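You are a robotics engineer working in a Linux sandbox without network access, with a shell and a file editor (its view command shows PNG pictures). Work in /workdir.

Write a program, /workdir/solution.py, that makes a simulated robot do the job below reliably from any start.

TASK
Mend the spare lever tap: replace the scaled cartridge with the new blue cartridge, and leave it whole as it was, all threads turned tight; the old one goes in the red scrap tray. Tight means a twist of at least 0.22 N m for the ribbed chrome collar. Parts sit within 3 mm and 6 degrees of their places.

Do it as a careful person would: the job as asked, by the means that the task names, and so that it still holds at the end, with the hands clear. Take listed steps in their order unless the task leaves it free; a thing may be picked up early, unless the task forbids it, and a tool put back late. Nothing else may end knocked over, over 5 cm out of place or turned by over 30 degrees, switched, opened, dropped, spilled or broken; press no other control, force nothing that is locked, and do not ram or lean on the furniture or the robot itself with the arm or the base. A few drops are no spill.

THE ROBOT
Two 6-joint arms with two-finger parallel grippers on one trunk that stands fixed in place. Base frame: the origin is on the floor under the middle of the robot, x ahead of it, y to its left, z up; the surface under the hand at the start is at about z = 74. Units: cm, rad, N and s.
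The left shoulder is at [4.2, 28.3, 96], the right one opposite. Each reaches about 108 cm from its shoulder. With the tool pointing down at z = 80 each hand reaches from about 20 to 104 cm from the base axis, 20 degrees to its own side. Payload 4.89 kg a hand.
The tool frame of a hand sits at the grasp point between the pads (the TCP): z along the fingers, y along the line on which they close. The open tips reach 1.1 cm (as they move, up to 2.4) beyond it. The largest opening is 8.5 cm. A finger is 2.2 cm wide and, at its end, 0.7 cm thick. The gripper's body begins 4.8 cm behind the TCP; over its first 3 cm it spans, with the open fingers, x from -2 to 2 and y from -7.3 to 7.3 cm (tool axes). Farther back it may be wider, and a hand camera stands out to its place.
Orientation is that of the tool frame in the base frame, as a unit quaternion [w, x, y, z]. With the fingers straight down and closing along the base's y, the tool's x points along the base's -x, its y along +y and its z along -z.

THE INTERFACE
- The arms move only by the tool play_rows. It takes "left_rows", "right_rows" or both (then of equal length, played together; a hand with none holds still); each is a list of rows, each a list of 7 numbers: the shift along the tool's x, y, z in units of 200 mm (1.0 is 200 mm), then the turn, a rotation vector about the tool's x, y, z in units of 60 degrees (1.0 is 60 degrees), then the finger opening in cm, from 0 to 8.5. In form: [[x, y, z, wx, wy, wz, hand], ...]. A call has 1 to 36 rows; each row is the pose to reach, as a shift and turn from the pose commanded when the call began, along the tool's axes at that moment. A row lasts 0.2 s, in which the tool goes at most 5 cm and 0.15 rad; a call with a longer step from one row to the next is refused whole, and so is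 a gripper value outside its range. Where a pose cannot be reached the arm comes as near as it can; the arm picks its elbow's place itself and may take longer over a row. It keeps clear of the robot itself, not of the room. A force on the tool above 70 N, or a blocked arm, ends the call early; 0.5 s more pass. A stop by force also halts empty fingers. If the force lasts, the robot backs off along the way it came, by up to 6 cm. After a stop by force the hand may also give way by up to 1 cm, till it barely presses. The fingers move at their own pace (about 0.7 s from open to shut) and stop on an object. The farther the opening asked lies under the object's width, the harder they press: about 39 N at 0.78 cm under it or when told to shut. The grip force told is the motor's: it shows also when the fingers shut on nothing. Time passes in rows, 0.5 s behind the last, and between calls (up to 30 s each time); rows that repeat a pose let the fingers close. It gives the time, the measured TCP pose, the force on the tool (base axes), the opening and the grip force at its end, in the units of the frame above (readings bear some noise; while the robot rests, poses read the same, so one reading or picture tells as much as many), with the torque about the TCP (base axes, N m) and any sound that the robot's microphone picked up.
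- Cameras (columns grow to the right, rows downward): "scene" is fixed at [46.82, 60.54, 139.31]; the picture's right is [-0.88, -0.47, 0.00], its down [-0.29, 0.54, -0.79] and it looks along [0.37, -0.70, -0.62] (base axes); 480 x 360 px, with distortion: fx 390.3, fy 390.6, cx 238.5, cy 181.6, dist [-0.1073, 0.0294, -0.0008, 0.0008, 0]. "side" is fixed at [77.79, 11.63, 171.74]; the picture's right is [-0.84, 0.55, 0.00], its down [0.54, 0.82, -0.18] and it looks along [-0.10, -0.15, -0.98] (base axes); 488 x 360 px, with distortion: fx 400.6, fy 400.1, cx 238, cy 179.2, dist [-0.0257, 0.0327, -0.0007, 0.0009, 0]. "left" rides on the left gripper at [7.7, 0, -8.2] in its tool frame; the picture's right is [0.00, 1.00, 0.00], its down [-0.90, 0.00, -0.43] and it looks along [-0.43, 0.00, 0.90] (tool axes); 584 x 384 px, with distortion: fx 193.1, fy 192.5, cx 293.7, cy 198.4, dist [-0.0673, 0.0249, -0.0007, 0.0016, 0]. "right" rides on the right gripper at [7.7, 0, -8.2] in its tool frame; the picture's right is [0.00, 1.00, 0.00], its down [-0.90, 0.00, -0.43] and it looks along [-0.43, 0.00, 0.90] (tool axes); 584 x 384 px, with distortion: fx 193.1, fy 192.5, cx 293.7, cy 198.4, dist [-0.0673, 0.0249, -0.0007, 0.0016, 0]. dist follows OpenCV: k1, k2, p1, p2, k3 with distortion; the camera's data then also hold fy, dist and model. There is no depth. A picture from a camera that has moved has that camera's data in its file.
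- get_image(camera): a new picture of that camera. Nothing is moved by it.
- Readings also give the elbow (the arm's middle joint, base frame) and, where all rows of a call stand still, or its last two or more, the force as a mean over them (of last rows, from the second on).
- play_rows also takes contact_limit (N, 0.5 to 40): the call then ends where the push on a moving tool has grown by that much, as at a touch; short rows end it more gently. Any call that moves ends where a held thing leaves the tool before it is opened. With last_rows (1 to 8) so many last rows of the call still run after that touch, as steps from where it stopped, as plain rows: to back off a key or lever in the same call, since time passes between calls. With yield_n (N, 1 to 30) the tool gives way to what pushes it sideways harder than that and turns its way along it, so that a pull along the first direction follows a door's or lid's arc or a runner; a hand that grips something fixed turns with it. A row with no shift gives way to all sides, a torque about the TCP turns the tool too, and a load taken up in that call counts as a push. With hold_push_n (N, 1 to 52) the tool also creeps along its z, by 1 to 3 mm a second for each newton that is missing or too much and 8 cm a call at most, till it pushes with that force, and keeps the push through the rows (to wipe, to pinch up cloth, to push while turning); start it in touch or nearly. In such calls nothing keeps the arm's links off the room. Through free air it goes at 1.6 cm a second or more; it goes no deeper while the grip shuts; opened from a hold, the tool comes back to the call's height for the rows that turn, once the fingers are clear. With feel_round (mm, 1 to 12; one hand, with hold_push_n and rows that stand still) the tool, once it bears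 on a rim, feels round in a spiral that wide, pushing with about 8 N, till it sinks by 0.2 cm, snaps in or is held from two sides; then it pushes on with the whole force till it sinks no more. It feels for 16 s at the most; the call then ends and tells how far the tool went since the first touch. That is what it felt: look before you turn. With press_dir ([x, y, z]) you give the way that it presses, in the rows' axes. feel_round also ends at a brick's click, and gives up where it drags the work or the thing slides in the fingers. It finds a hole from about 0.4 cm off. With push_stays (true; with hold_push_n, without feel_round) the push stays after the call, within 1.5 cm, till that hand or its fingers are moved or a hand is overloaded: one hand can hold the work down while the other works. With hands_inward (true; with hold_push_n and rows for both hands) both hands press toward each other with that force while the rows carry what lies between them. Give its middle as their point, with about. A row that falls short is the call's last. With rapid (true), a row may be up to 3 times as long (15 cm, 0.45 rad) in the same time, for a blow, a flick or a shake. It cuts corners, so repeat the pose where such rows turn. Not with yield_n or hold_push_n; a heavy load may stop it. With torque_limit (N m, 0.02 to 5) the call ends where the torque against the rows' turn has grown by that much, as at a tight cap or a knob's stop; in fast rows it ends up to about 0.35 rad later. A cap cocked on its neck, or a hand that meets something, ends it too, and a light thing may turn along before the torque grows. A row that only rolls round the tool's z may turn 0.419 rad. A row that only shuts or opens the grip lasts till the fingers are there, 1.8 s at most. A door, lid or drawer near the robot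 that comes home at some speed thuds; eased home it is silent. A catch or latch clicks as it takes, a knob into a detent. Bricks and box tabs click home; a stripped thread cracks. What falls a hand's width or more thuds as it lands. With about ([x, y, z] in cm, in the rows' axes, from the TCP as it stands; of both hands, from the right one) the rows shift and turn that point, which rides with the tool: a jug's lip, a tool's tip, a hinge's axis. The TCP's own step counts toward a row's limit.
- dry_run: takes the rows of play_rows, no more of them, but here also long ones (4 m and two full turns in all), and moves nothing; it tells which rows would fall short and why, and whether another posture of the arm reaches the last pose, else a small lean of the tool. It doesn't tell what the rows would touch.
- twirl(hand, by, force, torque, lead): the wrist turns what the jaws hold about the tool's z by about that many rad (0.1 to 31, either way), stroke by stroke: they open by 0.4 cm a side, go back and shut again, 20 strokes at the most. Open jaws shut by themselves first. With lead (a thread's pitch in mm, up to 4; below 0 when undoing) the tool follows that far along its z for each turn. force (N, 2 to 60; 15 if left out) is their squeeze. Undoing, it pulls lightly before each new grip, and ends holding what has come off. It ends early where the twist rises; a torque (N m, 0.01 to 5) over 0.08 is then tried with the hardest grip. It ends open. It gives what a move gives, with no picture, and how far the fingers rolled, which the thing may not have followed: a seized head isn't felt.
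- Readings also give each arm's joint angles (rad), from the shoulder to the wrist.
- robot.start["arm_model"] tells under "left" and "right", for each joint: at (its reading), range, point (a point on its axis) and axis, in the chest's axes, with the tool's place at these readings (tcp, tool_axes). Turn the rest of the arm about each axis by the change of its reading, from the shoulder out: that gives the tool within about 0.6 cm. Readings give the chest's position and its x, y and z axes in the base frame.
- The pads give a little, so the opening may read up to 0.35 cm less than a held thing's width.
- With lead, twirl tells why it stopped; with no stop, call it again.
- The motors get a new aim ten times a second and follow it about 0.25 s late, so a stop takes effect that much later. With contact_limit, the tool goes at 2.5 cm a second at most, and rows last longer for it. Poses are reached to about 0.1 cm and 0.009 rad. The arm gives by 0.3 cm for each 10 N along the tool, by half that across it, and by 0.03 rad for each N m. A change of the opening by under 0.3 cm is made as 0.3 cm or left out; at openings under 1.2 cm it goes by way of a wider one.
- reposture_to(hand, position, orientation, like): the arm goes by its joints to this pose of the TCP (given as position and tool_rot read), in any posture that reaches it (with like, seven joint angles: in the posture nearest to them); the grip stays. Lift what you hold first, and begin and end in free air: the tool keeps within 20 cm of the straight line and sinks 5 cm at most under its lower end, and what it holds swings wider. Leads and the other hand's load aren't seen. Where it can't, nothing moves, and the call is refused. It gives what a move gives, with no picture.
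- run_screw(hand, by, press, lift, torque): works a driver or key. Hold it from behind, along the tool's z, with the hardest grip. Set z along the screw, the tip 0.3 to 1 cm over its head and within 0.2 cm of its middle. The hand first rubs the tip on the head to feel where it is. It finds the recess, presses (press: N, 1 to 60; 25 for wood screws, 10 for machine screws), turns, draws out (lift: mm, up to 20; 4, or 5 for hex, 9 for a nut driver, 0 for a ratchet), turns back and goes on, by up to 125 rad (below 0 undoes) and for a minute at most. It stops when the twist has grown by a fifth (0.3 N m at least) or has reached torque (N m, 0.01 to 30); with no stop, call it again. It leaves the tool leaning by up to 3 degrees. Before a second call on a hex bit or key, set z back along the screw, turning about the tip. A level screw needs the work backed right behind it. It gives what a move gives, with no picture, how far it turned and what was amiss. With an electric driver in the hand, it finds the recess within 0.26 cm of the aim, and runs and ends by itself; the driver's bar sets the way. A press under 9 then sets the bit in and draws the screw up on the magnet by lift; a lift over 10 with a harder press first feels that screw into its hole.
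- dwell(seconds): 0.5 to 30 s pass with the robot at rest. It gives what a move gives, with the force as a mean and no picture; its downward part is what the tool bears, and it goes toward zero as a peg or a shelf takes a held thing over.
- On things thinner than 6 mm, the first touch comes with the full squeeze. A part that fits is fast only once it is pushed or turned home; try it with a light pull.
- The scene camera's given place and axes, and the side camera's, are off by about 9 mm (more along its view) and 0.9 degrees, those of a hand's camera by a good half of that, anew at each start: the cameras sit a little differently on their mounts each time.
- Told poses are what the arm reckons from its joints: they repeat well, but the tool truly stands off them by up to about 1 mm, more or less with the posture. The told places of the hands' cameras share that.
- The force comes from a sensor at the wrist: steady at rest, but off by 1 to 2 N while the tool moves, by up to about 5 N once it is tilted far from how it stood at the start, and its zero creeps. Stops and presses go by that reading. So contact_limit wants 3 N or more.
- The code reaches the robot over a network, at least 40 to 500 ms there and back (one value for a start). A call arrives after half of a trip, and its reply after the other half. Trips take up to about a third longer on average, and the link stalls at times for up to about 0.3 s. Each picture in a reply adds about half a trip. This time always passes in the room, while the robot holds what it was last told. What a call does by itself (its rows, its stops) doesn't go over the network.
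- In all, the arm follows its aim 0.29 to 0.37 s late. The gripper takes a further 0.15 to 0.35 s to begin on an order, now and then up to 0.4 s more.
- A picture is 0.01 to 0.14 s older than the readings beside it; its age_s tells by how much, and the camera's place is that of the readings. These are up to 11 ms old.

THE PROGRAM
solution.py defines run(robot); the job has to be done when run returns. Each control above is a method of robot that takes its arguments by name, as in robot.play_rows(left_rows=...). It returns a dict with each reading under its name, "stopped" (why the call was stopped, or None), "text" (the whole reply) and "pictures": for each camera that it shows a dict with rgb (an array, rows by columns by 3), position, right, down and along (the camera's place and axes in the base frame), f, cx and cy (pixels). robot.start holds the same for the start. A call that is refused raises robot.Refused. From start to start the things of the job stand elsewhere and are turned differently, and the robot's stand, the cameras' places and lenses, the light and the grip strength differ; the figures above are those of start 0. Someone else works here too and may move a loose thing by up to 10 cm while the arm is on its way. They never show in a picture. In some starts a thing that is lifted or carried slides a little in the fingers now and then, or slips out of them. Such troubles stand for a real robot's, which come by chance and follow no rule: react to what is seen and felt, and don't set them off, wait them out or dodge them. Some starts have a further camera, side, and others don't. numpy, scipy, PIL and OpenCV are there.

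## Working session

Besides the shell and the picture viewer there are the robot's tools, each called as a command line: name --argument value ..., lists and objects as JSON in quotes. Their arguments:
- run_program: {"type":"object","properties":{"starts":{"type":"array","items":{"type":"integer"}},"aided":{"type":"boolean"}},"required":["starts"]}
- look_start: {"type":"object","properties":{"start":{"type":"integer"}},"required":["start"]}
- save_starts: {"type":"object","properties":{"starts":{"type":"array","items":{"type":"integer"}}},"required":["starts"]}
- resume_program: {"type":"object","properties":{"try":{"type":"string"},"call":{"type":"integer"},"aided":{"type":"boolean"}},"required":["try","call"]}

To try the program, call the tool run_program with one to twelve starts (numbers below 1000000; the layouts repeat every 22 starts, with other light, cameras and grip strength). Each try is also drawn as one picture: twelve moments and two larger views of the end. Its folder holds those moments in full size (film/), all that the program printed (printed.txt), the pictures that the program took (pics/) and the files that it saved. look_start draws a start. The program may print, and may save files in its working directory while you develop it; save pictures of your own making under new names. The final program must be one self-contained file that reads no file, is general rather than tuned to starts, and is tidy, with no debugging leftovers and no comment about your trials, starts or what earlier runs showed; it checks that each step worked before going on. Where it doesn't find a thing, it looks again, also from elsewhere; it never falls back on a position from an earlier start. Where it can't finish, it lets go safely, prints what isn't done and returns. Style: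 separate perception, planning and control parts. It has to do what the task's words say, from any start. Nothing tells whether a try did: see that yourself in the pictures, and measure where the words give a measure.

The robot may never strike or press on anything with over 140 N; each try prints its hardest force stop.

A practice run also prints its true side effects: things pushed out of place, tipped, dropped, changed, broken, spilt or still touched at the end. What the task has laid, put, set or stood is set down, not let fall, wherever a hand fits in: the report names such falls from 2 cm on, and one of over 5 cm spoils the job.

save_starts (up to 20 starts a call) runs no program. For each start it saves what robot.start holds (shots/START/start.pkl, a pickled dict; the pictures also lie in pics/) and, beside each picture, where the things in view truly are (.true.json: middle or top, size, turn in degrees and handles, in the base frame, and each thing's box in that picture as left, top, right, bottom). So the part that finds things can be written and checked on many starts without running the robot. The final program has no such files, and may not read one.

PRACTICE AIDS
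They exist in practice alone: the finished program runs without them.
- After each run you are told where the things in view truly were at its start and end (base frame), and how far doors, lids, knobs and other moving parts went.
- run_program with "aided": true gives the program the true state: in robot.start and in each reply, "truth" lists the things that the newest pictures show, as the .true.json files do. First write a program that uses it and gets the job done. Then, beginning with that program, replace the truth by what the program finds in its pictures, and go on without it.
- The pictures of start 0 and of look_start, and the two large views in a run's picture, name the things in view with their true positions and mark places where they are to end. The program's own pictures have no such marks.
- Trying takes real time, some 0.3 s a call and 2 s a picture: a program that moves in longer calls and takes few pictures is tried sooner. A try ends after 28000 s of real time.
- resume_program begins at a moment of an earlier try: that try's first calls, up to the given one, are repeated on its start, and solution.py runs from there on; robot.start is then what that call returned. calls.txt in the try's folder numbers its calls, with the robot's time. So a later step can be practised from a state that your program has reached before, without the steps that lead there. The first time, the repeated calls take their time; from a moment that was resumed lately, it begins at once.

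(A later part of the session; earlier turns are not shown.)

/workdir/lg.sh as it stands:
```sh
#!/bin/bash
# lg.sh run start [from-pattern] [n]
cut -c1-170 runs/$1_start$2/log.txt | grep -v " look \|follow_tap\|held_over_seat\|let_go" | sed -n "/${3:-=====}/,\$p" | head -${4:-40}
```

```bash
cd /workdir && cat src/d_control.py
```

```text
# ============================================================================
# Control
# ============================================================================

class Arm:
    """Moves one arm to absolute poses and keeps its latest readings."""

    GIVE = np.array([0.028, 0.028, 0.056])

    def __init__(self, robot, side):
        self.robot = robot
        self.side = side
        self.kin = Kinematics(robot.start, side)
        self.zero = np.zeros(3)
        self.zero_torque = np.zeros(3)
        self.read({**robot.start, "stopped": None})
        self.aim = self.pose.copy()
        self.opening = min(8.5, self.width)

    def read(self, reply):
        w, x, y, z = reply[self.side + "_tool_rot"]
        self.pose = pose(reply[self.side + "_position"], Rotation.from_quat([x, y, z, w]).as_rotvec())
        self.width = reply[self.side + "_width"]
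        self.raw_force = np.array(reply[self.side + "_ft_force"])
        self.raw_torque = np.array(reply[self.side + "_wrist_torque"])
        self.stopped = reply["stopped"]
        if self.stopped and "left the tool" in self.stopped:
            self.aim = self.pose.copy()
            raise Dropped("the part slipped out of the jaws")

    @property
    def position(self):
        return self.pose[:3, 3].copy()

    @property
    def force(self):
        return self.raw_force - self.zero

    @property
    def torque(self):
        return self.raw_torque - self.zero_torque

    def settle(self, seconds=0.6):
        self.read(self.robot.dwell(seconds=seconds))

    def tare(self):
        """Take the wrist sensor's zero; the hand must touch nothing."""
        self.settle(1.0)
        self.zero, self.zero_torque = self.raw_force.copy(), self.raw_torque.copy()

    def resync(self):
        """Work out the commanded pose from the reached one and the load on the tool."""
        load = self.pose[:3, :3].T @ self.force
        self.aim = self.pose @ shift(*(-self.GIVE * load * (np.linalg.norm(load) > 2.5)))

    def play(self, poses, **options):
        """Go through the poses, one a row; returns False where the call was stopped."""
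        for first in range(0, len(poses), 36):
            chunk = poses[first:first + 36]
            rows = []
            for T in chunk:
                D = inverse(self.aim) @ T
                rows.append([*map(float, D[:3, 3] / 20), *map(float, rotvec_of(D) / rad(60)), float(self.opening)])
            self.read(self.robot.play_rows(**{self.side + "_rows": rows}, **options))
            self.aim = chunk[-1].copy()
            if self.stopped or "hold_push_n" in options:
                self.resync()
                return not self.stopped
        return True

    def line(self, goal, step=2.0, angle=0.13, rest=1, **options):
        return self.play(self.kin.between(self.aim, goal, step, angle) + [goal] * rest, **options)

    def glide(self, way, exact=False):
        """Follow closely spaced poses through free air, and make sure of the arrival."""
        poses, goal = [self.aim], way[-1]
        for T, following in zip(way, way[1:] + [None]):
            if following is None or np.any(np.array(gap(poses[-1], following)) > (2.1, 0.14)):
                poses += self.kin.between(poses[-1], T, 3.0, 0.14)
        arrived = self.play(poses[1:] + [goal])
        for _ in range(3):
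            distance, angle = gap(self.pose, goal)
            if np.linalg.norm(self.force) > 12:
                self.resync()
                self.line(shift(*2 * unit(self.force)) @ self.pose)
                raise Trouble(f"the {self.side} hand met something on its way to {goal[:3, 3].round(1)}")
            if not arrived or distance > 1.5 or angle > 0.1:
                self.aim = self.pose.copy()
                raise Trouble(f"the {self.side} hand did not get to {goal[:3, 3].round(1)}")
            if distance < (0.06 if exact else 0.2) and angle < (0.008 if exact else 0.015):
                return
            self.aim = self.pose.copy()
            arrived = self.line(goal)

    def roll(self, angle, rise=0.0, step=0.35, **options):
        """Turn about the tool's z (positive is clockwise from above) while rising."""
        count = int(np.ceil(abs(angle) / step))
        poses = [self.aim @ pose((0, 0, -rise * k / count), (0, 0, angle * k / count)) for k in range(1, count + 1)]
        return self.play(poses + poses[-1:], **options)

    def swing(self, point, angle, **options):
        """Turn clockwise about the vertical through a point."""
        angles = np.linspace(0, angle, 1 + int(np.ceil(abs(angle) / 0.1 + 1e-6)))[1:]
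        poses = [pose(point, (0, 0, -a)) @ shift(*-point) @ self.aim for a in angles]
        return self.play(poses + poses[-1:], **options)

    def touch(self, goal, limit=5.0, step=0.25):
        """Move toward the goal until something is met; returns True if it was."""
        return not self.line(goal, step=step, rest=0, contact_limit=limit)

    def press(self, force, rows=8, **options):
        """Push straight down with the given force."""
        down = [float(v) for v in -self.aim[2, :3]]
        self.play([self.aim] * rows, hold_push_n=force, press_dir=down, **options)

    def relax(self):
        """Take the load off what the hand has pressed or gripped."""
        for _ in range(3):
            if np.linalg.norm(self.force) > 3:
                self.resync()
                self.line(self.pose, rest=2)

    def tug(self, force):
        """Pull up in small steps at what the jaws hold; returns whether it bears the force, and then eases off."""
        start, before = self.position, self.aim
        while self.position[2] < start[2] + 0.5:
            self.line(raised(self.aim, 0.18), rest=2)
            if self.force[2] < -force:
                self.line(before)
                return True
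        return False

    def fingers(self, opening):
        if abs(opening - self.opening) < 0.15:
            return
        self.opening = opening
        self.play([self.aim] * 2)
        for _ in range(3):
            before = self.width
            if abs(before - opening) < 0.2:
                break
            self.settle(0.5)
            if abs(self.width - before) < 0.05:
                break

    def twirl(self, angle, **options):
        """Turn what the jaws hold stroke by stroke; returns whether the twist rose to the torque asked for."""
        self.read(self.robot.twirl(hand=self.side, by=angle, **options))
        self.aim = self.pose.copy()
        self.opening = min(8.5, self.width)
        return "torque" in (self.stopped or "")

    def picture(self):
        return self.robot.get_image(camera=self.side)["pictures"][self.side]


class Hand:
    """One arm with its camera and its planner: it looks for the parts, takes them and sets them down."""

    def __init__(self, arm, bench):
        self.arm, self.bench = arm, bench
        self.planner = Planner(arm.kin, bench)
        self.mount, self.white = np.eye(4), None
        self.load = None
        self.lost = {}

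    def go(self, goal, exact=False):
        way = self.planner.way(self.arm.aim, goal, self.arm.width, self.load)
        if way is None:
            raise Trouble(f"there is no clear way to {goal[:3, 3].round(1)}")
        self.arm.glide(way, exact)
        self.feel_load()

    def rise(self, height):
        self.arm.glide([raised(self.arm.aim, height)])

    def draw_back(self):
        """Draw the hand back along its fingers, as far as there is room."""
        for length in (6, 4, 2):
            tool = self.arm.aim @ shift(z=-length)
            if self.arm.kin.spare([tool]) > 0 and self.planner.room([tool], self.arm.width)[0] > 0.3:
                return self.arm.glide([tool])

    def look(self):
        picture = self.arm.picture()
        if self.white is None:
            self.white = table_tint(View(picture))
        view = View(picture, self.mount, self.white)
        view.hide_hand(self.arm.pose, self.arm.width)
        return view

    def look_at(self, target, distance, count):
        """Pictures of a point from several sides."""
        views = []
        for tool in self.planner.vantages(target, distance, count, self.load):
            try:
                self.go(tool)
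            except Dropped:
                raise
            except Trouble:
                continue
            if not self.load:
                self.arm.fingers(8.5)
            views.append(self.look())
        return views

    def lose(self, name, near):
        self.bench.parts.pop(name, None)
        self.lost[name] = near

    def note_drop(self):
        if self.load:
            (name, held), self.load = self.load, None
            self.lose(name, (self.arm.pose @ held)[:3, 3])

    def take_stock(self, may_search):
        """After a mishap: see how the held part sits in the jaws, and find the lost ones again."""
        if self.load:
            self.watch_load()
        for name in list(self.lost) if may_search else ():
            if self.load:
                self.park()
            self.locate(name)

    def locate(self, name):
        """Search for a lost part: on the tap, about where it was last, then all over the bench."""
        bench, near = self.bench, self.lost[name]
        T = None
        if self.arm.position[2] < BOARD_Z + 12:
            self.draw_back()
        if np.linalg.norm(near[:2] - bench.tap[:2, 3]) < 5:
            T = find_on_tap(name, self.look_at(apply(bench.tap, (0, 0, 11)), 9, 3), bench)
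        others = [(0, 16), (0, -16), (14, 0), (6, 32), (6, -32), (-10, 0)]
        for target in [near * (1, 1, 0) + BOARD_Z * UP] + [apply(bench.board, (x, y, 0)) for x, y in others]:
            if T is None:
                T = self.search(name, self.look_at(target, 22, 3), target, 24)
        if T is None:
            raise Trouble(f"the {name} is nowhere to be seen")
        bench.parts[name] = T
        del self.lost[name]

    def search(self, name, views, target, reach):
        """Search pictures for a part, and make sure of it from close by; returns its pose or None."""
        T, share = find_loose(name, views, self.bench, target, reach) if views else (None, 0)
        if share < 0.3:
            return None
        place = apply(T, MIDDLE[name])
        self.bench.parts[name] = T
        try:
            close = self.look_at(place, 10, 3)
        finally:
            del self.bench.parts[name]
        T, share = find_loose(name, close + views[:2], self.bench, place, 6)
        return T if share > SURE else None

    def watch_tap(self, view):
        """Bring the tap's pose up to date from a picture; if it has gone from there, find it again."""
        hide_solids(view, self.bench.solids(("floor", "plate")))
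        if self.load:
            hide_solids(view, part_solids(self.load[0], self.arm.pose @ self.load[1]))
        tap = follow_tap(view, self.bench.tap)
        if tap is None:
            tap = find_tap(self.look_at(self.bench.tap[:3, 3], 24, 4), self.bench.board)
            if tap is not None:
                self.bench.move_tap(tap)
            raise Trouble("the tap was not where it had been")
        self.bench.move_tap(tap)

    def watch(self, name):
        """Bring a part's pose up to date from a new picture, and return how it has moved."""
        view, before = self.look(), self.bench.parts[name]
        T, share = follow_part(name, view, self.bench)
        if share < SURE + 0.06:
            self.lose(name, before[:3, 3])
            raise Trouble(f"the {name} was not where it had been")
        self.bench.parts[name] = T
        if name != LEVER:
            T = T @ turn(z=-rotvec_of(inverse(before) @ T)[2])
        return T @ inverse(before)

    def feel_load(self):
        if self.load and self.arm.width < self.grip_width - 0.4 * min(self.grip_width, 3):
            raise Dropped("the jaws have closed on nothing")

    def watch_load(self):
        """Bring the held part's place in the jaws up to date from a new picture, which is returned."""
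        self.feel_load()
        (name, held), view = self.load, self.look()
        T, share = find_held(name, view, self.arm.pose, self.arm.pose @ held, self.bench.solids(("floor", "leaflet")))
        if share > 0.35:
            self.load = name, inverse(self.arm.pose) @ T
        return view

    def line_up(self, tool):
        """Bring the jaws to the start of their way in to a grasp, and open them for a clear view."""
        self.go(tool @ shift(z=-Planner.APPROACH))
        if self.planner.room([self.arm.aim], 7.2)[0] > 0.5:
            self.arm.fingers(7.2)

    def grip(self, name, tool, width):
        """Go in along the fingers and shut them on a part; if it is not there as thought, it counts as lost."""
        arm, opening = self.arm, self.planner.opening(tool, name, width)
        arm.fingers(opening)
        arm.glide([tool @ shift(z=-Planner.APPROACH)], exact=True)
        arm.tare()
        if arm.touch(tool, 6, 0.5) and gap(arm.pose, tool)[0] > 0.35:
            problem = "the fingers met something on their way in"
        else:
            arm.fingers(0)
            if abs(arm.width - width) < 0.45:
                return
            problem = f"the jaws shut to {arm.width:.1f} cm instead of {width:.1f} cm"
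        self.planner.failed.append(tool)
        self.back_out(opening)
        self.lose(name, self.bench.parts[name][:3, 3])
        raise Trouble(problem)

    def take(self, name):
        """Note that the gripped part moves with the hand from now on."""
        self.load = name, inverse(self.arm.pose) @ self.bench.parts.pop(name)
        self.grip_width = self.arm.width

    def pick(self, name, tool, width):
        self.line_up(tool)
        tool = self.watch(name) @ tool
        if self.planner.room([tool], opening_for(width, True), None, (name,))[0] < -0.1 or self.arm.kin.spare([tool]) < 0:
            raise Trouble(f"the {name} has shifted")
        self.grip(name, tool, width)
        self.take(name)
        self.lift()

    def lift(self):
        """Raise the held part clear of what it stood on or in."""
        arm, (name, held) = self.arm, self.load
        if arm.touch(raised(arm.aim, self.planner.lift(arm.aim, arm.width, self.load)), 14, 0.4):
            self.planner.failed.append(arm.pose)
            self.let_go(name)
            self.lose(name, (arm.pose @ held)[:3, 3])
            raise Trouble(f"the {name} did not come up")
        self.watch_load()

    def back_out(self, opening):
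        self.arm.fingers(opening)
        self.arm.line(self.arm.aim @ shift(z=-Planner.APPROACH), step=1.0)

    def let_go(self, name):
        """Open the jaws about a part and draw them back."""
        self.load = None
        self.back_out(self.planner.opening(self.arm.aim, name, self.arm.width))

    def set_down(self, tool, rests_at=None):
        """Lower the held part till it bears, let go of it and see where it stays."""
        arm, (name, held) = self.arm, self.load
        planned = tool @ held
        self.go(raised(tool, 1.5))
        self.watch_load()
        arm.tare()
        if not arm.touch(raised(tool, -1.0), 3.5, 0.2):
            self.rise(2)
            raise Trouble(f"the {name} met no floor")
        T = arm.pose @ self.load[1]
        self.bench.parts[name] = raised(T, planned[2, 3] - T[2, 3]) if rests_at is None else rests_at
        self.let_go(name)
        self.watch(name)

    def turn_over(self, name):
        """Make one move toward standing a fallen or badly placed part on a free spot."""
        move = self.planner.turn_over(name)
        if move is None:
            self.lose(name, self.bench.parts[name][:3, 3])
            raise Trouble(f"the {name} lies where it cannot be gripped")
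        take_at, width, leave_at, rests_at = move
        self.pick(name, take_at, width)
        self.set_down(leave_at, rests_at)

    def park(self):
        name, held = self.load
        tool = self.planner.parking(name, held, self.arm.aim)
        if tool is None or abs(self.grip_width - WIDTH[name]) > 1:
            tool = self.planner.right_below(self.arm.aim, name, held)
        self.set_down(tool)

    def stow(self, name):
        """See to it that a part that is off the tap stands upright on the board."""
        if self.load:
            self.park()
        for _ in range(4):
            if self.planner.is_parked(name):
                return
            self.turn_over(name)
        raise Trouble(f"the {name} would not stand")

    def fetch(self, name):
        """End up holding a loose part in a grasp that suits its place."""
        for _ in range(4):
            tool = self.planner.fitting_grasp(name)
            if tool is not None:
                return self.pick(name, tool, WIDTH[name])
            self.turn_over(name)
        raise Trouble(f"the {name} cannot be taken the right way round")
```

```bash
cd /workdir && cat src/e_job.py src/debug.py
```

```text
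# ============================================================================
# The job
# ============================================================================

class Job:
    """The steps of the repair. Each one starts from what is known of the bench, so it can be tried again."""

    COLLAR_TORQUE = 0.4

    def __init__(self, robot):
        self.robot, self.bench = robot, Bench()
        self.hands = [Hand(Arm(robot, side), self.bench) for side in ("left", "right")]
        self.hand = self.arm = self.planner = None

    def run(self):
        steps = [("find the tap, the tray and the new cartridge", self.survey),
                 ("take the lever off", self.remove_lever),
                 ("unscrew the collar", self.remove_collar),
                 ("put the old cartridge in the scrap tray", self.scrap_old),
                 ("fit the new cartridge", self.fit_new),
                 ("screw the collar on tight", self.fit_collar),
                 ("fit the lever", self.fit_lever),
                 ("check the result", self.inspect)]
        for number, (task, step) in enumerate(steps):
            if not self.attempt(task, step):
                print("Not done:", "; ".join(task for task, _ in steps[number:]))
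                break
        else:
            print("Done: the new cartridge is fitted, the tap is whole and the old cartridge is in the tray.")
        self.attempt("take the hands away", self.withdraw, search=False)

    def attempt(self, task, step, search=True):
        """Run a step till it works, taking stock between the tries."""
        for tries in range(8):
            try:
                if tries and self.hand:
                    self.hand.take_stock(search)
                step()
                return True
            except Dropped as trouble:
                print(f"{task}: {trouble}")
                self.hand.note_drop()
            except (Trouble, self.robot.Refused) as trouble:
                print(f"{task}: {trouble}")
        return False

    # ---- Finding the things ------------------------------------------------

    def choose_hand(self, target):
        """Give the job to the hand whose shoulder is nearer, and move the other one aside."""
        self.hand, idle = sorted(self.hands, key=lambda hand: np.linalg.norm(hand.arm.kin.shoulder - target))
        self.arm, self.planner = self.hand.arm, self.hand.planner
        self.move_aside(idle)

    def move_aside(self, hand):
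        outward = np.sign(hand.arm.kin.shoulder[1])
        if hand.arm.position[2] < 108:
            hand.go(placed(hand.arm.aim, (*hand.arm.position[:2], 108)) if self.bench.tap is None
                    else hand.arm.kin.rolled((58, outward * 12, 112), 0))
        hand.go(tool_pose((45, outward * 45, 112), np.pi))

    def overview(self):
        """Find the board and the tray from above; returns the picture."""
        bench = self.bench
        pictures = self.robot.start["pictures"].values()
        guesses = [find_board(View(picture, white=table_tint(View(picture)))) for picture in pictures]
        places = [board[:3, 3] for board in guesses if board is not None]
        target = np.median(places, 0) if places else np.array([78, -1, BOARD_Z])
        for dx, dy in ((0, 0), (0, 0), (-8, 0), (0, 16), (0, -16), (6, 0)):
            self.choose_hand(target)
            y = np.clip(target[1], -20, 20) + dy
            self.hand.go(self.arm.kin.rolled((58 + dx, y, 112), 0, rad(20)))
            view = self.hand.look()
            board = find_board(view)
            tray = None if board is None else find_tray(view, board, 26)
            if tray is None:
                continue
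            target = board[:3, 3]
            spans = [np.linalg.norm(hand.arm.kin.shoulder - target) for hand in (self.hand, *self.hands)]
            if spans[0] < min(spans) + 1.5:
                bench.board = board @ turn(z=np.pi * (apply(inverse(board), tray[:3, 3])[1] > 0))
                bench.tray = tray
                return view
        raise Trouble("the board with the tray is not in sight")

    def circle_tap(self):
        """Pictures of the tap from above and from several sides."""
        kin, axis, views = self.arm.kin, self.bench.tap[:3, 3], []
        ahead = apply(turn(z=kin.heading(axis)), (1, 0, 0))
        facing = np.pi * (self.bench.tap[0, 0] > 0) - yaw_of(self.bench.tap)
        for roll, tilt, back, height in ((0, 0, 3, 22), (0, 0, 2, 18), (0, 20, 0, 18.5), (50, 0, 1, 18),
                                         (-50, 0, 1, 18), (140, 0, 1, 18)):
            tool = kin.rolled(axis - back * ahead + height * UP, 0, rad(tilt))
            tool = tool @ turn(z=rad(roll) + wrap(yaw_of(tool @ FLIP) + facing))
            if kin.spare([tool]) > Planner.SPARE:
                self.hand.go(tool)
                views.append(self.hand.look())
        return views

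    def survey(self):
        """Find everything, and on the way the true place of the hand's camera."""
        bench = self.bench
        views = [self.overview()]
        hand = self.hand
        bench.tap = bench.board @ shift(2)
        bench.parts = {name: bench.seat(name) for name in (LEVER, COLLAR, OLD)}
        for _ in range(3):
            views += self.circle_tap()
            for reach in (14, 5):
                hand.mount, bench.board, _, _ = calibrate(views, hand.mount, bench.board, None, reach)
            tap = find_tap(views, bench.board)
            if tap is None:
                continue
            for reach in (3, 2):
                hand.mount, bench.board, tap, misses = calibrate(views, hand.mount, bench.board, tap, reach)
            bench.move_tap(tap)
            if len(misses) >= 12 and np.median(np.abs(misses)) < 0.5:
                break
        else:
            raise Trouble("the tap's plate is not clearly in sight")
        bench.board = bench.board @ turn(z=np.pi * (bench.board[:3, 0] @ tap[:3, 0] < 0))
        bench.ring = find_ring(views[1], bench.board)
        self.watch_tray(views[1])
        lever, share = fit_seated(LEVER, views[1:4], bench, bench.seat(LEVER))
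        if share < SURE:
            raise Trouble("the lever is not on the tap")
        self.lever_turn = yaw_of(inverse(bench.tap) @ lever)
        bench.parts[LEVER] = bench.seat(LEVER) @ turn(z=self.lever_turn)
        new, share = find_loose(NEW, views[:4], bench, bench.board[:3, 3], 34)
        if share > SURE:
            bench.parts[NEW] = new
        else:
            hand.lose(NEW, apply(bench.board, (0, 20, 0)))
            hand.locate(NEW)

    def watch_tray(self, view):
        """Bring the tray's pose up to date, and return how far it has moved."""
        bench, before = self.bench, self.bench.tray
        tray = find_tray(view, before, 14)
        if tray is None:
            trays = (find_tray(view, before, 30) for view in self.hand.look_at(before[:3, 3], 24, 3))
            tray = next((tray for tray in trays if tray is not None), None)
        if tray is None:
            raise Trouble("the tray is not in sight")
        bench.tray = tray
        return gap(before, tray)[0]

    # ---- Work at the tap ---------------------------------------------------

    def grip_on_tap(self, name, tool):
        """Grip a part on the tap, following the tap if it has shifted."""
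        hand, before = self.hand, self.bench.tap
        hand.line_up(tool)
        hand.watch_tap(hand.look())
        hand.grip(name, self.bench.tap @ inverse(before) @ tool, WIDTH[name])
        self.arm.relax()

    def watch_seated(self, name):
        """Measure a part on the tap from above; returns its height over its seat and its turn."""
        hand, bench = self.hand, self.bench
        view = hand.look()
        T, share = fit_seated(name, [view], bench, bench.parts[name])
        if share < SURE:
            hand.lose(name, bench.tap[:3, 3])
            raise Trouble(f"the {name} is not on the tap")
        bench.parts[name] = T
        seen_with = bench.tap
        hand.watch_tap(view)
        bench.parts[name] = seen_with @ inverse(bench.tap) @ bench.parts[name]
        off = inverse(bench.seat(name)) @ bench.parts[name]
        return off[2, 3], yaw_of(off)

    def hold_over_tap(self, name):
        """Fetch a part and line it up, level, over the tap's axis; returns its height there over the board."""
        hand, arm = self.hand, self.arm
        if hand.load and not hand.load[0] == name:
            hand.park()
        if not hand.load:
            hand.fetch(name)
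        for tries in range(5):
            tool, cost = self.planner.over_tap(name, hand.load[1], arm.aim, tries == 0, self.lever_turn)
            if not np.isfinite(cost):
                hand.park()
                raise Trouble(f"the {name} is held in a way that does not reach the tap")
            distance, angle = gap(arm.pose, tool)
            if tries and distance < 0.3 and angle < 0.05:
                arm.glide([tool], exact=True)
                return
            hand.go(tool)
            hand.watch_tap(hand.watch_load())
        raise Trouble(f"the {name} keeps shifting in the jaws")

    def held_over_seat(self, name):
        """Height of the held part over its seat."""
        return apply(inverse(self.bench.seat(name)), (self.arm.pose @ self.hand.load[1])[:3, 3])[2]

    def leave_on_tap(self, name):
        """Note that the held part now sits on the tap's axis."""
        T = inverse(self.bench.tap) @ self.arm.pose @ self.hand.load[1]
        self.bench.parts[name] = self.bench.tap @ pose(T[2, 3] * UP, yaw_of(T) * UP)
        self.hand.load = None

    def missed(self, name):
        self.arm.relax()
        self.hand.rise(HOVER[name] - SEAT[name] - self.held_over_seat(name))
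        return Trouble(f"the {name} did not go on straight")

    def push_top(self, name, tool, opening, force):
        """Press on the top of a part on the tap with the finger tips; returns the top's height over the part's seat."""
        hand, arm, seat = self.hand, self.arm, self.bench.seat(name)
        top = SECTIONS[name][-1][2]
        tool = placed(tool, apply(seat, (0, 0, top + finger_reach(opening))))
        hand.go(raised(tool, 2.0), exact=True)
        arm.fingers(opening)
        arm.tare()
        touched = arm.touch(raised(tool, -1.0), 4)
        if touched:
            arm.press(force, 10)
        height = arm.position[2] - tool[2, 3]
        arm.relax()
        hand.rise(2.0 - height)
        if not touched:
            hand.lose(name, seat[:3, 3])
            raise Trouble(f"the {name} is not on the tap")
        return height

    # ---- Taking the tap apart ----------------------------------------------

    def remove_lever(self):
        hand, arm = self.hand, self.arm
        if self.bench.is_on_tap(LEVER):
            self.grip_on_tap(LEVER, self.planner.on_tap_grasp(LEVER))
            hand.take(LEVER)
            arm.line(raised(arm.aim, 3.0), step=1.5)
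            if arm.force[2] < -10:
                arm.line(raised(arm.aim, -3.0), step=0.2)
                self.leave_on_tap(LEVER)
                hand.let_go(LEVER)
                raise Trouble("the lever did not come off its stem")
            hand.watch_load()
        hand.stow(LEVER)

    def remove_collar(self):
        hand, arm = self.hand, self.arm
        if self.bench.is_on_tap(COLLAR):
            self.grip_on_tap(COLLAR, self.planner.on_tap_grasp(COLLAR, 2.7))
            rise = (inverse(self.bench.seat(COLLAR)) @ self.bench.parts[COLLAR])[2, 3]
            left = 2 * np.pi * (THREAD_TURNS + 0.07 - max(rise, 0) / THREAD_PITCH)
            for _ in range(16):
                if left < 0.3 and not arm.tug(6):
                    break
                roll = arm.kin.solve(arm.aim)["roll"][0]
                angle = min(max(left, 0.7), 5.4)
                if roll - angle < -2.8:
                    arm.fingers(6.2)
                    arm.roll(min(angle, 2.7) - roll, step=0.41)
                    arm.fingers(0)
                gain = angle / (2 * np.pi) * THREAD_PITCH
                arm.roll(-angle, gain, step=0.41, torque_limit=0.9)
                self.bench.parts[COLLAR] = raised(self.bench.parts[COLLAR], gain)
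                left -= angle
            else:
                hand.let_go(COLLAR)
                raise Trouble("the collar did not come free")
            self.bench.parts[COLLAR] = arm.pose @ inverse(top_grasp(COLLAR, GRIP_HEIGHT[COLLAR]).tool)
            hand.take(COLLAR)
            hand.lift()
        hand.stow(COLLAR)

    def scrap_old(self):
        hand, arm, bench = self.hand, self.arm, self.bench
        if bench.is_on_tap(OLD):
            self.grip_on_tap(OLD, self.planner.old_grasp())
            hand.take(OLD)
            arm.line(raised(arm.aim, SEAT[OLD] - self.held_over_seat(OLD) - 2.7), step=0.45)
            hand.watch_load()
        elif not hand.load:
            hand.fetch(OLD)
        for tries in range(4):
            view = hand.look()
            hide_solids(view, part_solids(OLD, arm.pose @ hand.load[1]))
            if self.watch_tray(view) < 1 and tries:
                break
            tool, cost = self.planner.in_tray(hand.load[1], arm.aim)
            if not np.isfinite(cost):
                hand.park()
                raise Trouble("the old cartridge is held in a way that does not reach the tray")
            hand.go(raised(tool, 3.0))
        hand.set_down(tool)
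        if not bench.in_tray(apply(bench.parts[OLD], MIDDLE[OLD]), 1.2):
            raise Trouble("the old cartridge is not in the tray")

    # ---- Putting the tap together ------------------------------------------

    def start_new(self):
        """Stand the new cartridge in the mouth of the bore, as deep as the finger tips allow."""
        hand, arm = self.hand, self.arm
        self.hold_over_tap(NEW)
        tips = apply(arm.aim, [(x, 0, finger_reach(arm.width)) for x in (-1.1, 1.1)])[:, 2].min()
        way = min(tips - self.bench.tap[2, 3] - BORE_TOP - 0.25, HOVER[NEW] - BORE_TOP + 1.3)
        deepest = raised(arm.aim, -way)
        arm.tare()
        arm.touch(deepest, 4, 0.2)
        if self.held_over_seat(NEW) > BORE_TOP - SEAT[NEW] - 0.3:
            raise self.missed(NEW)
        arm.touch(deepest, 18, 0.15)
        self.leave_on_tap(NEW)
        hand.let_go(NEW)

    def fit_new(self):
        hand, arm, bench = self.hand, self.arm, self.bench
        if not bench.is_on_tap(NEW):
            self.start_new()
        is_home = False
        for _ in range(5):
            hand.line_up(self.planner.on_tap_grasp(NEW, 0, TOP_GRIP_HEIGHT))
            height, twist = self.watch_seated(NEW)
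            if is_home and abs(twist) < rad(2.5):
                if self.push_top(NEW, arm.aim, 0, 35) < 0.15:
                    return
            self.grip_on_tap(NEW, self.planner.on_tap_grasp(NEW, -twist / 2, TOP_GRIP_HEIGHT + max(-height, 0)))
            start = arm.position[2]
            if abs(twist) > 0.005:
                arm.roll(twist, step=0.1, torque_limit=0.5)
            arm.press(24, 12)
            height += arm.position[2] - start
            is_home = height < 0.5
            bench.parts[NEW] = bench.seat(NEW) @ shift(z=0 if is_home else height)
            arm.relax()
            hand.let_go(NEW)
        raise Trouble("the new cartridge does not go home")

    def start_collar(self):
        """Set the collar on its thread and give it the first part of a turn."""
        hand, arm = self.hand, self.arm
        self.hold_over_tap(COLLAR)
        arm.tare()
        arm.touch(raised(arm.aim, -self.held_over_seat(COLLAR)), 4, 0.3)
        arm.press(5, 5)
        if self.held_over_seat(COLLAR) > SHORT_OF_SEAT[COLLAR] - 0.1:
            raise self.missed(COLLAR)
        arm.swing(self.bench.tap[:3, 3], 1.0, torque_limit=0.25)
        self.leave_on_tap(COLLAR)
        hand.let_go(COLLAR)

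    def fit_collar(self):
        hand, arm, bench = self.hand, self.arm, self.bench
        if not bench.is_on_tap(COLLAR):
            self.start_collar()
        rise = (inverse(bench.seat(COLLAR)) @ bench.parts[COLLAR])[2, 3]
        height = GRIP_HEIGHT[COLLAR] + np.clip(rise, 0, THREAD_TURNS * THREAD_PITCH) - rise
        self.grip_on_tap(COLLAR, self.planner.on_tap_grasp(COLLAR, -2.5, height))
        for _ in range(3):
            if not arm.roll(5.0, -5.0 / (2 * np.pi) * THREAD_PITCH, step=0.41, torque_limit=0.2):
                break
            arm.fingers(6.2)
            arm.roll(-5.0, step=0.41)
            arm.fingers(0)
        tight = any(arm.twirl(12, force=30, lead=10 * THREAD_PITCH, torque=self.COLLAR_TORQUE) for _ in range(2))
        bench.parts[COLLAR] = bench.seat(COLLAR)
        hand.let_go(COLLAR)
        hand.line_up(self.planner.on_tap_grasp(COLLAR))
        height, _ = self.watch_seated(COLLAR)
        if not tight or height > 0.25:
            self.remove_collar()
            raise Trouble("the collar did not run down tight")

    def start_lever(self):
        """Slide the lever onto the stem, and keep hold of it."""
        arm = self.arm
        self.hold_over_tap(LEVER)
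        arm.tare()
        arm.touch(raised(arm.aim, -self.held_over_seat(LEVER)), 4, 0.2)
        arm.press(12, 8)
        if self.held_over_seat(LEVER) > SHORT_OF_SEAT[LEVER] - 0.1:
            raise self.missed(LEVER)
        self.leave_on_tap(LEVER)

    def snap_lever(self):
        """Press the gripped lever home and let go of it; returns whether it stayed on under a pull."""
        arm = self.arm
        arm.press(36, 10)
        arm.relax()
        is_fast = arm.tug(6)
        if not is_fast:
            arm.press(10, 8)
            arm.relax()
        self.hand.let_go(LEVER)
        self.bench.parts[LEVER] = placed(self.bench.parts[LEVER], self.bench.seat(LEVER)[:3, 3])
        return is_fast

    def fit_lever(self):
        hand, arm = self.hand, self.arm
        is_fast = False
        if not self.bench.is_on_tap(LEVER):
            self.start_lever()
            is_fast = self.snap_lever()
        for _ in range(4):
            hand.line_up(self.planner.on_tap_grasp(LEVER))
            height, twist = self.watch_seated(LEVER)
            if is_fast and height < 0.3 and abs(twist - self.lever_turn) < rad(3):
                return
            if not is_fast:
                self.push_top(LEVER, arm.aim, 2.0, 50)
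            self.grip_on_tap(LEVER, self.planner.on_tap_grasp(LEVER))
            if abs(twist - self.lever_turn) > rad(2):
                arm.roll(twist - self.lever_turn, step=0.01, torque_limit=0.4)
            is_fast = self.snap_lever()
        raise Trouble("the lever does not snap on straight")

    # ---- The end -----------------------------------------------------------

    def inspect(self):
        """Make sure that the old cartridge is still in the tray."""
        hand, bench = self.hand, self.bench
        if hand.load or not bench.in_tray(apply(bench.parts[OLD], MIDDLE[OLD]), 1.2):
            self.scrap_old()
        for view in hand.look_at(apply(bench.parts[OLD], MIDDLE[OLD]), 14, 1):
            self.watch_tray(view)
            hand.watch(OLD)
        if not bench.in_tray(apply(bench.parts[OLD], MIDDLE[OLD]), 1.2):
            raise Trouble("the old cartridge is not in the tray")

    def withdraw(self):
        """Set down whatever is still held, and take the hand away from the bench."""
        if self.hand is not None:
            if self.hand.load:
                self.hand.park()
            elif self.planner.room([self.arm.aim], self.arm.width)[0] < 0.3:
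                self.hand.back_out(min(self.arm.width + 1.5, 8.5))
            self.move_aside(self.hand)


def run(robot):
    Job(robot).run()
import pickle, time, traceback
np.set_printoptions(suppress=True,precision=2,linewidth=160)
class D: n=0; truth={}; calls=0; job=None; t=0
NM={LEVER:'chrome tap lever',COLLAR:'ribbed chrome collar',NEW:'new blue cartridge',OLD:'scaled cartridge'}
CEN={LEVER:(3.35,0,1.55),COLLAR:(0,0,1.4),NEW:(0,0,3.05),OLD:(0,0,3.05)}
_log=open('log.txt','w')
def log(*a): print('[%d %.0fs]'%(D.calls,D.t),*a,file=_log,flush=True)
def ps(T): return 'None' if T is None else '%s y%.1f t%.1f'%(T[:3,3],np.degrees(yaw_of(T)),np.degrees(tilt_of(T)))
def err(name,T):
    t=D.truth.get(NM[name])
    if t is None or T is None: return ''
    return 'ERR %s tilt %s yaw %s'%(apply(T,CEN[name])-t['centre'],t['tilt'],t['yaw']-90)
def fmt(x):
    if isinstance(x,np.ndarray): return ps(x) if x.shape==(4,4) else str(x)
    if isinstance(x,float): return '%.3f'%x
    if isinstance(x,tuple): return '('+', '.join(map(fmt,x))+')'
    return str(x) if isinstance(x,(str,int,bool,np.bool_,type(None))) else '.'
def trace(owner,fn,args=(),state=False,part=None):
    f=getattr(owner,fn) if not isinstance(owner,dict) else owner[fn]
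    def g(*a,**k):
        t=time.process_time(); r=f(*a,**k); x=''
        if state: arm=D.job.arm; x='| at %s w%.2f F%s Tz%.2f'%(arm.position,arm.width,arm.force,arm.torque[2])
        if part is not None: x+=err(a[0],r[0] if isinstance(r,tuple) else r)
        log(fn,*[fmt(a[i]) for i in args if i<len(a)],'->',fmt(r),x,'%.1fs'%(time.process_time()-t) if time.process_time()-t>1 else ''); return r
    if isinstance(owner,dict): owner[fn]=g
    else: setattr(owner,fn,g)
for fn in ('find_loose','follow_part','find_held','fit_seated','find_on_tap'): trace(globals(),fn,(0,),part=True)
for fn in ('find_tap','follow_tap','find_tray','find_ring'): trace(globals(),fn)
for fn in ('turn_over','parking','fitting_grasp','is_parked','old_grasp'): trace(Planner,fn,(1,))
for fn in ('touch','press','twirl','swing'): trace(Arm,fn,(1,2) if fn!='touch' else (2,),True)
for fn in ('grip','take','let_go'): trace(Hand,fn,(1,),True)
trace(Arm,'tug',(1,),True)
for fn in ('push_top','watch_seated','held_over_seat'): trace(Job,fn,(1,),True)
_look=Hand.look
def look(self):
    import copy
    pic=self.arm.picture(); keep=self.arm.picture; self.arm.picture=lambda:pic
    v=_look(self); del self.arm.picture; D.n+=1
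    pickle.dump(dict(pic=dict(pic),pose=self.arm.pose,w=self.arm.width,truth=dict(D.truth),side=self.arm.side,mount=self.mount,white=self.white,bench=dict(copy.deepcopy(vars(self.bench))),load=self.load),open('%03d.pkl'%D.n,'wb'))
    log('look',D.n); return v
Hand.look=look
_att=Job.attempt
def attempt(self,task,step,**k):
    def st():
        log('=====',task)
        try: step()
        except Exception as e: log('!!!!!',type(e).__name__,e,[f.name for f in traceback.extract_tb(e.__traceback__) if f.name not in('g','st')],self.arm and self.arm.position); raise
    return _att(self,task,st,**k)
Job.attempt=attempt
# deliberate test drops
INJECT=1
_glide=Arm.glide
def glide(self,way,exact=False):
    h=D.job.hand
    if INJECT and h and h.load and len(way)>3 and h.arm is self:
        D.carries+=1
        if D.carries in D.plan:
            k=max(1,int(len(way)*D.rng.random()**1.3)); _glide(self,way[:k]); log('INJECT',h.load[0],self.position)
            keep=self.opening; self.opening=min(8.5,self.width+1.6)
            rest=[T for T in way[k:k+1]]; rest=[T for T in rest if gap(self.aim,T)[0]<3 and gap(self.aim,T)[1]<0.14]
            self.play([self.aim]*3+rest); self.settle(1.0); self.fingers(0); self.aim=self.pose.copy(); raise Dropped('test drop')
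    return _glide(self,way,exact)
Arm.glide=glide
_press=Arm.press
def press(self,force,*a,**k):
    if INJECT and force==36 and D.weak: force=12
    return _press(self,force,*a,**k)
Arm.press=press
def run(robot):
    D.rng=np.random.default_rng(int(np.sum(robot.start['pictures']['scene']['rgb'],dtype=np.int64))); D.carries=0; D.weak=D.rng.random()<0.6
    D.plan=set(D.rng.choice(np.arange(1,7+INJECT),INJECT,replace=False).tolist())
    class W:
        def __getattr__(s,k):
            f=getattr(robot,k)
            if k in('start','Refused'): return f
            def g(**kw):
                r=f(**kw); D.calls+=1; D.t=r.get('time',D.t) or D.t
                for t in r.get('truth',[]): D.truth[t['name']]=t
                for l in r['text'].split('\n'):
                    if l.startswith(('heard','fingers rolled')): log('   ',l)
                if r.get('stopped') and 'force on the tool changed' not in r['stopped']: log('    stopped:',r['stopped'][:90])
                return r
            return g
    D.job=Job(W()); D.job.run(); print('calls',D.calls,'time',D.t,'cpu %.0f'%time.process_time())
```

```bash
cd /workdir && for s in 4 13; do echo "#### $s"; ./lg.sh 022 $s "===== fit the lever" 90; done
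```

```text
#### 4
[212 426s] ===== fit the lever
[212 426s] fitting_grasp lever -> [ 82.02 -27.11  77.57] y44.1 t179.0  
[214 432s] follow_part lever -> ([ 82.06 -27.09  75.15] y-134.8 t1.0, 0.533) ERR [-0.02 -0.08  0.04] tilt 0 yaw -135.0 
[218 439s] touch 6 -> False | at [ 82.09 -27.14  77.61] w6.40 F[ 0.  -0.2 -0.2] Tz0.02 
[220 443s] grip lever -> None | at [ 82.09 -27.15  77.63] w4.16 F[ 0.2 -0.2 -0.1] Tz0.01 
[220 443s] take lever -> None | at [ 82.09 -27.15  77.63] w4.16 F[ 0.2 -0.2 -0.1] Tz0.01 
[221 444s] touch 14 -> False | at [ 82.05 -27.16  78.8 ] w4.16 F[ 0.7 -0.5 -1.5] Tz-0.02 
[222 444s] find_held lever -> ([ 82.03 -27.15  76.35] y-135.1 t0.8, 0.602) ERR [ 0.04 -0.13  0.05] tilt 0 yaw -135.0 
[223 446s] INJECT lever [ 82.07 -27.15  79.3 ]
[226 452s] !!!!! Dropped test drop ['fit_lever', 'start_lever', 'hold_over_tap', 'go', 'glide'] [ 82.21 -26.09  79.97]
[227 453s]     stopped: stopped in row 3 (right hand): the held thing left the tool; the commanded pose is now the
[235 468s] find_loose lever -> ([ 81.96 -26.58  75.08] y-129.7 t0.2, 0.495) ERR [ 0.12 -0.16  0.02] tilt 0 yaw -131.0 8.2s
[241 494s] find_loose lever -> ([ 81.96 -26.61  75.12] y-130.9 t0.6, 0.459) ERR [ 0.05 -0.15  0.04] tilt 0 yaw -131.0 10.9s
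[241 494s] ===== fit the lever
[241 494s] fitting_grasp lever -> [ 81.94 -26.62  77.57] y21.5 t179.4  
[244 510s] follow_part lever -> ([ 82.03 -26.47  75.14] y-130.7 t0.6, 0.527) ERR [ 0.13 -0.02  0.05] tilt 0 yaw -131.0 
[249 518s] touch 6 -> False | at [ 81.99 -26.53  77.61] w6.40 F[ 0.6 -0.1 -0.1] Tz0.01 
[251 522s] grip lever -> None | at [ 81.98 -26.53  77.6 ] w4.16 F[-0.3  0.1 -0.2] Tz0.00 
[251 522s] take lever -> None | at [ 81.98 -26.53  77.6 ] w4.16 F[-0.3  0.1 -0.2] Tz0.00 
[252 524s] touch 14 -> False | at [ 81.97 -26.55  78.76] w4.16 F[-0.7  0.  -1.3] Tz-0.01 
[253 524s] find_held lever -> ([ 81.98 -26.5   76.31] y-130.7 t0.5, 0.632) ERR [ 0.08 -0.04  0.04] tilt 0 yaw -131.0 
[255 529s] find_held lever -> ([86.47 -4.28 89.02] y-179.8 t0.3, 0.641) ERR [ 0.02 -0.19 -0.14] tilt 1 yaw -180.0 
[259 538s] touch 4 -> False | at [86.62 -4.18 88.79] w4.16 F[-1.   0.5  0.5] Tz0.01 
[260 540s] press 12 8 -> None | at [86.67 -4.16 88.76] w4.16 F[-2.2 -0.3 12.2] Tz0.01 
[261 543s] press 12 10 -> None | at [86.67 -4.16 88.76] w4.16 F[-1.9 -0.1 12.4] Tz0.00 
[265 548s] tug 6 -> False | at [86.62 -4.13 89.3 ] w4.16 F[ 1.9 -0.8  0.1] Tz-0.01 
[266 551s] press 10 8 -> None | at [86.59 -4.17 88.76] w4.16 F[2.9 0.6 9.7] Tz0.01 
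[272 558s] fit_seated lever -> ([86.54 -4.16 86.29] y179.2 t0.3, 0.535) ERR [ 0.09 -0.11  0.04] tilt 0 yaw -181.0 
[272 558s] watch_seated lever -> (0.137, -0.012) | at [86.6  -4.13 93.07] w7.24 F[-1.3  0.1  1.1] Tz-0.02 
[277 568s] touch 4 -> True | at [86.52 -4.23 91.17] w2.00 F[ 0.3 -0.8  0.5] Tz0.01 
[278 571s]     heard: snap
[278 571s] press 50 10 -> None | at [86.48 -4.28 90.99] w1.97 F[-5.7 -3.5 47.5] Tz-0.01 
[280 574s]     stopped: stopped in row 3 (right hand): the held thing left the tool; the commanded pose is now the
[280 574s] !!!!! Dropped the part slipped out of the jaws ['fit_lever', 'push_top', 'relax', 'line', 'play', 'read'] [86.48 -4.36 91.06]
[280 574s] ===== fit the lever
[283 577s] fit_seated lever -> ([86.53 -4.18 85.61] y178.3 t0.8, 0.469) ERR [-0.03 -0.1  -0.57] tilt 0 yaw -181.0 
[283 577s] watch_seated lever -> (-0.537, -0.030) | at [86.5  -4.1  93.23] w7.24 F[ 1.1 -0.4 -1.4] Tz0.00 
[287 585s] touch 4 -> True | at [86.5  -4.2  91.05] w1.97 F[-0.2 -0.2  2. ] Tz0.00 
[288 588s] press 50 10 -> None | at [86.47 -4.17 91.02] w2.05 F[-5.1 -0.7 49.5] Tz-0.02 
[291 592s] push_top lever -> -0.472 | at [86.47 -4.19 93.55] w1.97 F[-0.4 -0.6  0.1] Tz-0.01 
[301 606s] touch 6 -> False | at [86.52 -4.23 88.11] w6.37 F[0.4 0.2 0.7] Tz0.02 
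[303 609s] grip lever -> None | at [86.53 -4.12 88.12] w4.16 F[0.8 0.5 0.5] Tz0.01 
[304 612s] press 12 10 -> None | at [86.53 -4.12 88.12] w4.16 F[-0.7 -0.4 12.2] Tz0.01 
[308 618s] tug 6 -> True | at [86.53 -4.12 88.12] w4.16 F[-2.  -0.8 -0.2] Tz0.00 
[313 624s] fit_seated lever -> ([86.53 -4.17 85.46] y178.1 t1.4, 0.448) ERR [-0.05 -0.08 -0.75] tilt 0 yaw -181.0 
[313 624s] watch_seated lever -> (-0.688, -0.035) | at [86.48 -4.28 93.1 ] w7.24 F[ 0.2  0.1 -0.2] Tz-0.03 
[313 624s] ===== check the result
[316 629s] find_tray -> [86.82 15.09 75.1 ] y0.5 t0.0  
[317 629s] follow_part old cartridge -> ([86.85 15.14 75.53] y-167.2 t7.0, 0.614) ERR [ 0.19 -0.03 -0.14] tilt 7 yaw -168.0 
[317 629s] ===== take the hands away
#### 13
[203 413s] ===== fit the lever
[203 413s] fitting_grasp lever -> [ 82.   -26.87  77.57] y-13.8 t179.8  
[205 418s] follow_part lever -> ([ 81.93 -26.92  75.13] y-134.8 t0.2, 0.625) ERR [-0.04  0.    0.08] tilt 0 yaw -135.0 
[209 426s] touch 6 -> False | at [ 81.99 -26.97  77.55] w6.40 F[ 0.1 -0.2  0.7] Tz0.00 
[211 429s] grip lever -> None | at [ 81.98 -26.98  77.56] w4.17 F[-0.3  0.   1.1] Tz0.01 
[211 429s] take lever -> None | at [ 81.98 -26.98  77.56] w4.17 F[-0.3  0.   1.1] Tz0.01 
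[212 431s] touch 14 -> False | at [ 81.95 -26.95  78.73] w4.17 F[ 0.1 -0.2 -1.1] Tz-0.02 
[213 431s] find_held lever -> ([ 81.91 -26.91  76.36] y-135.0 t0.3, 0.722) ERR [-0.05  0.02  0.11] tilt 0 yaw -135.0 
[214 433s] INJECT lever [ 82.18 -25.94  79.25]
[217 439s] !!!!! Dropped test drop ['fit_lever', 'start_lever', 'hold_over_tap', 'go', 'glide'] [ 82.29 -24.99  79.87]
[218 440s]     stopped: stopped in row 3 (right hand): the held thing left the tool; the commanded pose is now the
[226 455s] find_loose lever -> ([ 82.07 -25.29  75.08] y-134.4 t0.3, 0.660) ERR [0.02 0.11 0.02] tilt 0 yaw -135.0 7.4s
[232 480s] find_loose lever -> ([ 82.09 -25.3   75.11] y-134.7 t0.6, 0.641) ERR [0.02 0.11 0.03] tilt 0 yaw -135.0 10.7s
[232 480s] ===== fit the lever
[232 480s] fitting_grasp lever -> [ 82.07 -25.31  77.56] y28.9 t179.4  
[235 496s] follow_part lever -> ([ 82.1  -25.27  75.14] y-134.5 t0.7, 0.636) ERR [0.03 0.13 0.05] tilt 0 yaw -135.0 
[242 506s] touch 6 -> False | at [ 82.06 -25.3   77.62] w6.32 F[ 0.9  0.6 -0.3] Tz0.00 
[244 509s] grip lever -> None | at [ 82.07 -25.31  77.63] w4.17 F[ 0.6  0.3 -0.4] Tz0.01 
[244 509s] take lever -> None | at [ 82.07 -25.31  77.63] w4.17 F[ 0.6  0.3 -0.4] Tz0.01 
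[245 511s] touch 14 -> False | at [ 82.05 -25.31  78.82] w4.17 F[ 0.6 -0.3 -2.1] Tz-0.01 
[246 511s] find_held lever -> ([ 82.05 -25.25  76.39] y-134.4 t0.7, 0.721) ERR [-0.01  0.04 -0.  ] tilt 0 yaw -135.0 
[248 516s] find_held lever -> ([86.33 -3.97 88.91] y-179.9 t0.5, 0.714) ERR [-0.1   0.03 -0.02] tilt 0 yaw -180.0 
[251 524s] touch 4 -> True | at [86.53 -3.94 88.81] w4.17 F[0.2 0.  2. ] Tz0.00 
[252 526s] press 12 8 -> None | at [86.53 -3.93 88.79] w4.17 F[-1.1 -0.8 12.4] Tz0.00 
[253 529s] press 12 10 -> None | at [86.53 -3.93 88.79] w4.17 F[-0.9 -0.9 12. ] Tz-0.01 
[257 534s] tug 6 -> False | at [86.5  -3.97 89.43] w4.17 F[ 0.  -0.1  0.1] Tz-0.01 
[258 537s] press 10 8 -> None | at [86.52 -3.99 88.79] w4.17 F[-0.8 -0.7 10.3] Tz0.01 
[264 544s] fit_seated lever -> ([86.41 -3.94 85.4 ] y179.5 t0.8, 0.585) ERR [-0.04  0.07 -0.86] tilt 0 yaw -180.0 
[264 544s] watch_seated lever -> (-0.752, -0.010) | at [86.39 -3.92 93.15] w7.25 F[0.  0.7 1.6] Tz-0.01 
[271 556s] touch 4 -> True | at [86.47 -3.97 91.1 ] w2.03 F[-0.1 -0.3  0.8] Tz0.00 
[272 560s]     heard: snap
[272 560s] press 50 10 -> None | at [86.47 -4.03 90.93] w1.99 F[-2.2 -2.3 48.8] Tz0.00 
[274 562s]     stopped: stopped in row 3 (right hand): the held thing left the tool; the commanded pose is now the
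[274 562s] !!!!! Dropped the part slipped out of the jaws ['fit_lever', 'push_top', 'relax', 'line', 'play', 'read'] [86.44 -4.08 90.98]
[274 562s] ===== fit the lever
[274 562s] fitting_grasp lever -> [86.37 -3.95 87.85] y156.8 t179.2  
[277 565s] follow_part lever -> ([86.41 -3.91 85.4 ] y179.6 t1.1, 0.586) ERR [-0.14  0.08 -0.75] tilt 0 yaw -180.0 
[281 573s] touch 6 -> False | at [86.42 -3.93 87.86] w6.40 F[ 0.6 -0.8  0.5] Tz0.00 
[283 576s] grip lever -> None | at [86.41 -3.97 87.86] w4.17 F[ 0.4 -0.5  0.4] Tz-0.01 
[283 576s] take lever -> None | at [86.41 -3.97 87.86] w4.17 F[ 0.4 -0.5  0.4] Tz-0.01 
[284 578s] touch 14 -> True | at [86.42 -3.97 87.85] w4.17 F[-0.8 -0.7  0.9] Tz-0.02 
[286 581s] !!!!! Trouble the lever did not come up ['fit_lever', 'start_lever', 'hold_over_tap', 'fetch', 'pick', 'lift'] [86.47 -4.06 92.39]
[293 596s] find_on_tap lever -> [86.4  -3.96 86.12] y-179.4 t0.7 ERR [-0.16  0.03 -0.04] tilt 0 yaw -180.0 3.9s
[293 596s] ===== fit the lever
[296 607s] fit_seated lever -> ([86.4  -3.96 86.2 ] y-179.6 t0.7, 0.742) ERR [-0.14  0.03  0.07] tilt 0 yaw -180.0 
[296 607s] watch_seated lever -> (0.048, 0.008) | at [86.37 -3.82 93.06] w7.22 F[ 0.6 -0.4  1. ] Tz0.00 
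[302 617s] touch 4 -> True | at [86.42 -4.03 91.  ] w1.95 F[-0.8 -0.5  0.6] Tz0.05 
[303 620s] press 50 10 -> None | at [86.38 -3.94 90.96] w2.07 F[-3.2 -0.3 49.1] Tz0.02 
[306 624s] push_top lever -> -0.530 | at [86.42 -4.04 93.46] w1.95 F[ 0.  -0.4 -0.5] Tz0.02 
[316 638s] touch 6 -> False | at [86.37 -3.86 88.69] w6.36 F[ 0.  -0.2  0.7] Tz-0.02 
[318 641s] grip lever -> None | at [86.39 -3.95 88.71] w4.17 F[-3.5 -2.8  0.2] Tz0.01 
[320 646s] press 12 10 -> None | at [86.39 -3.96 88.71] w4.17 F[ 2.5  1.  10.5] Tz0.00 
[324 651s] tug 6 -> True | at [86.39 -3.95 88.71] w4.17 F[-1.8 -1.  -3.8] Tz-0.01 
[329 658s] fit_seated lever -> ([86.47 -3.95 86.11] y-179.6 t0.7, 0.753) ERR [-0.07  0.05 -0.02] tilt 0 yaw -180.0 
[329 658s] watch_seated lever -> (-0.037, 0.006) | at [86.55 -3.9  93.2 ] w7.25 F[ 0.2 -0.2 -0.7] Tz-0.02 
[329 658s] ===== check the result
[332 662s] find_tray -> [87.03 15.29 75.1 ] y0.5 t0.0  
[333 662s] follow_part old cartridge -> ([86.69 15.27 75.53] y-169.0 t7.6, 0.711) ERR [-0.01  0.11 -0.15] tilt 7 yaw -169.0 
[333 662s] ===== take the hands away
```

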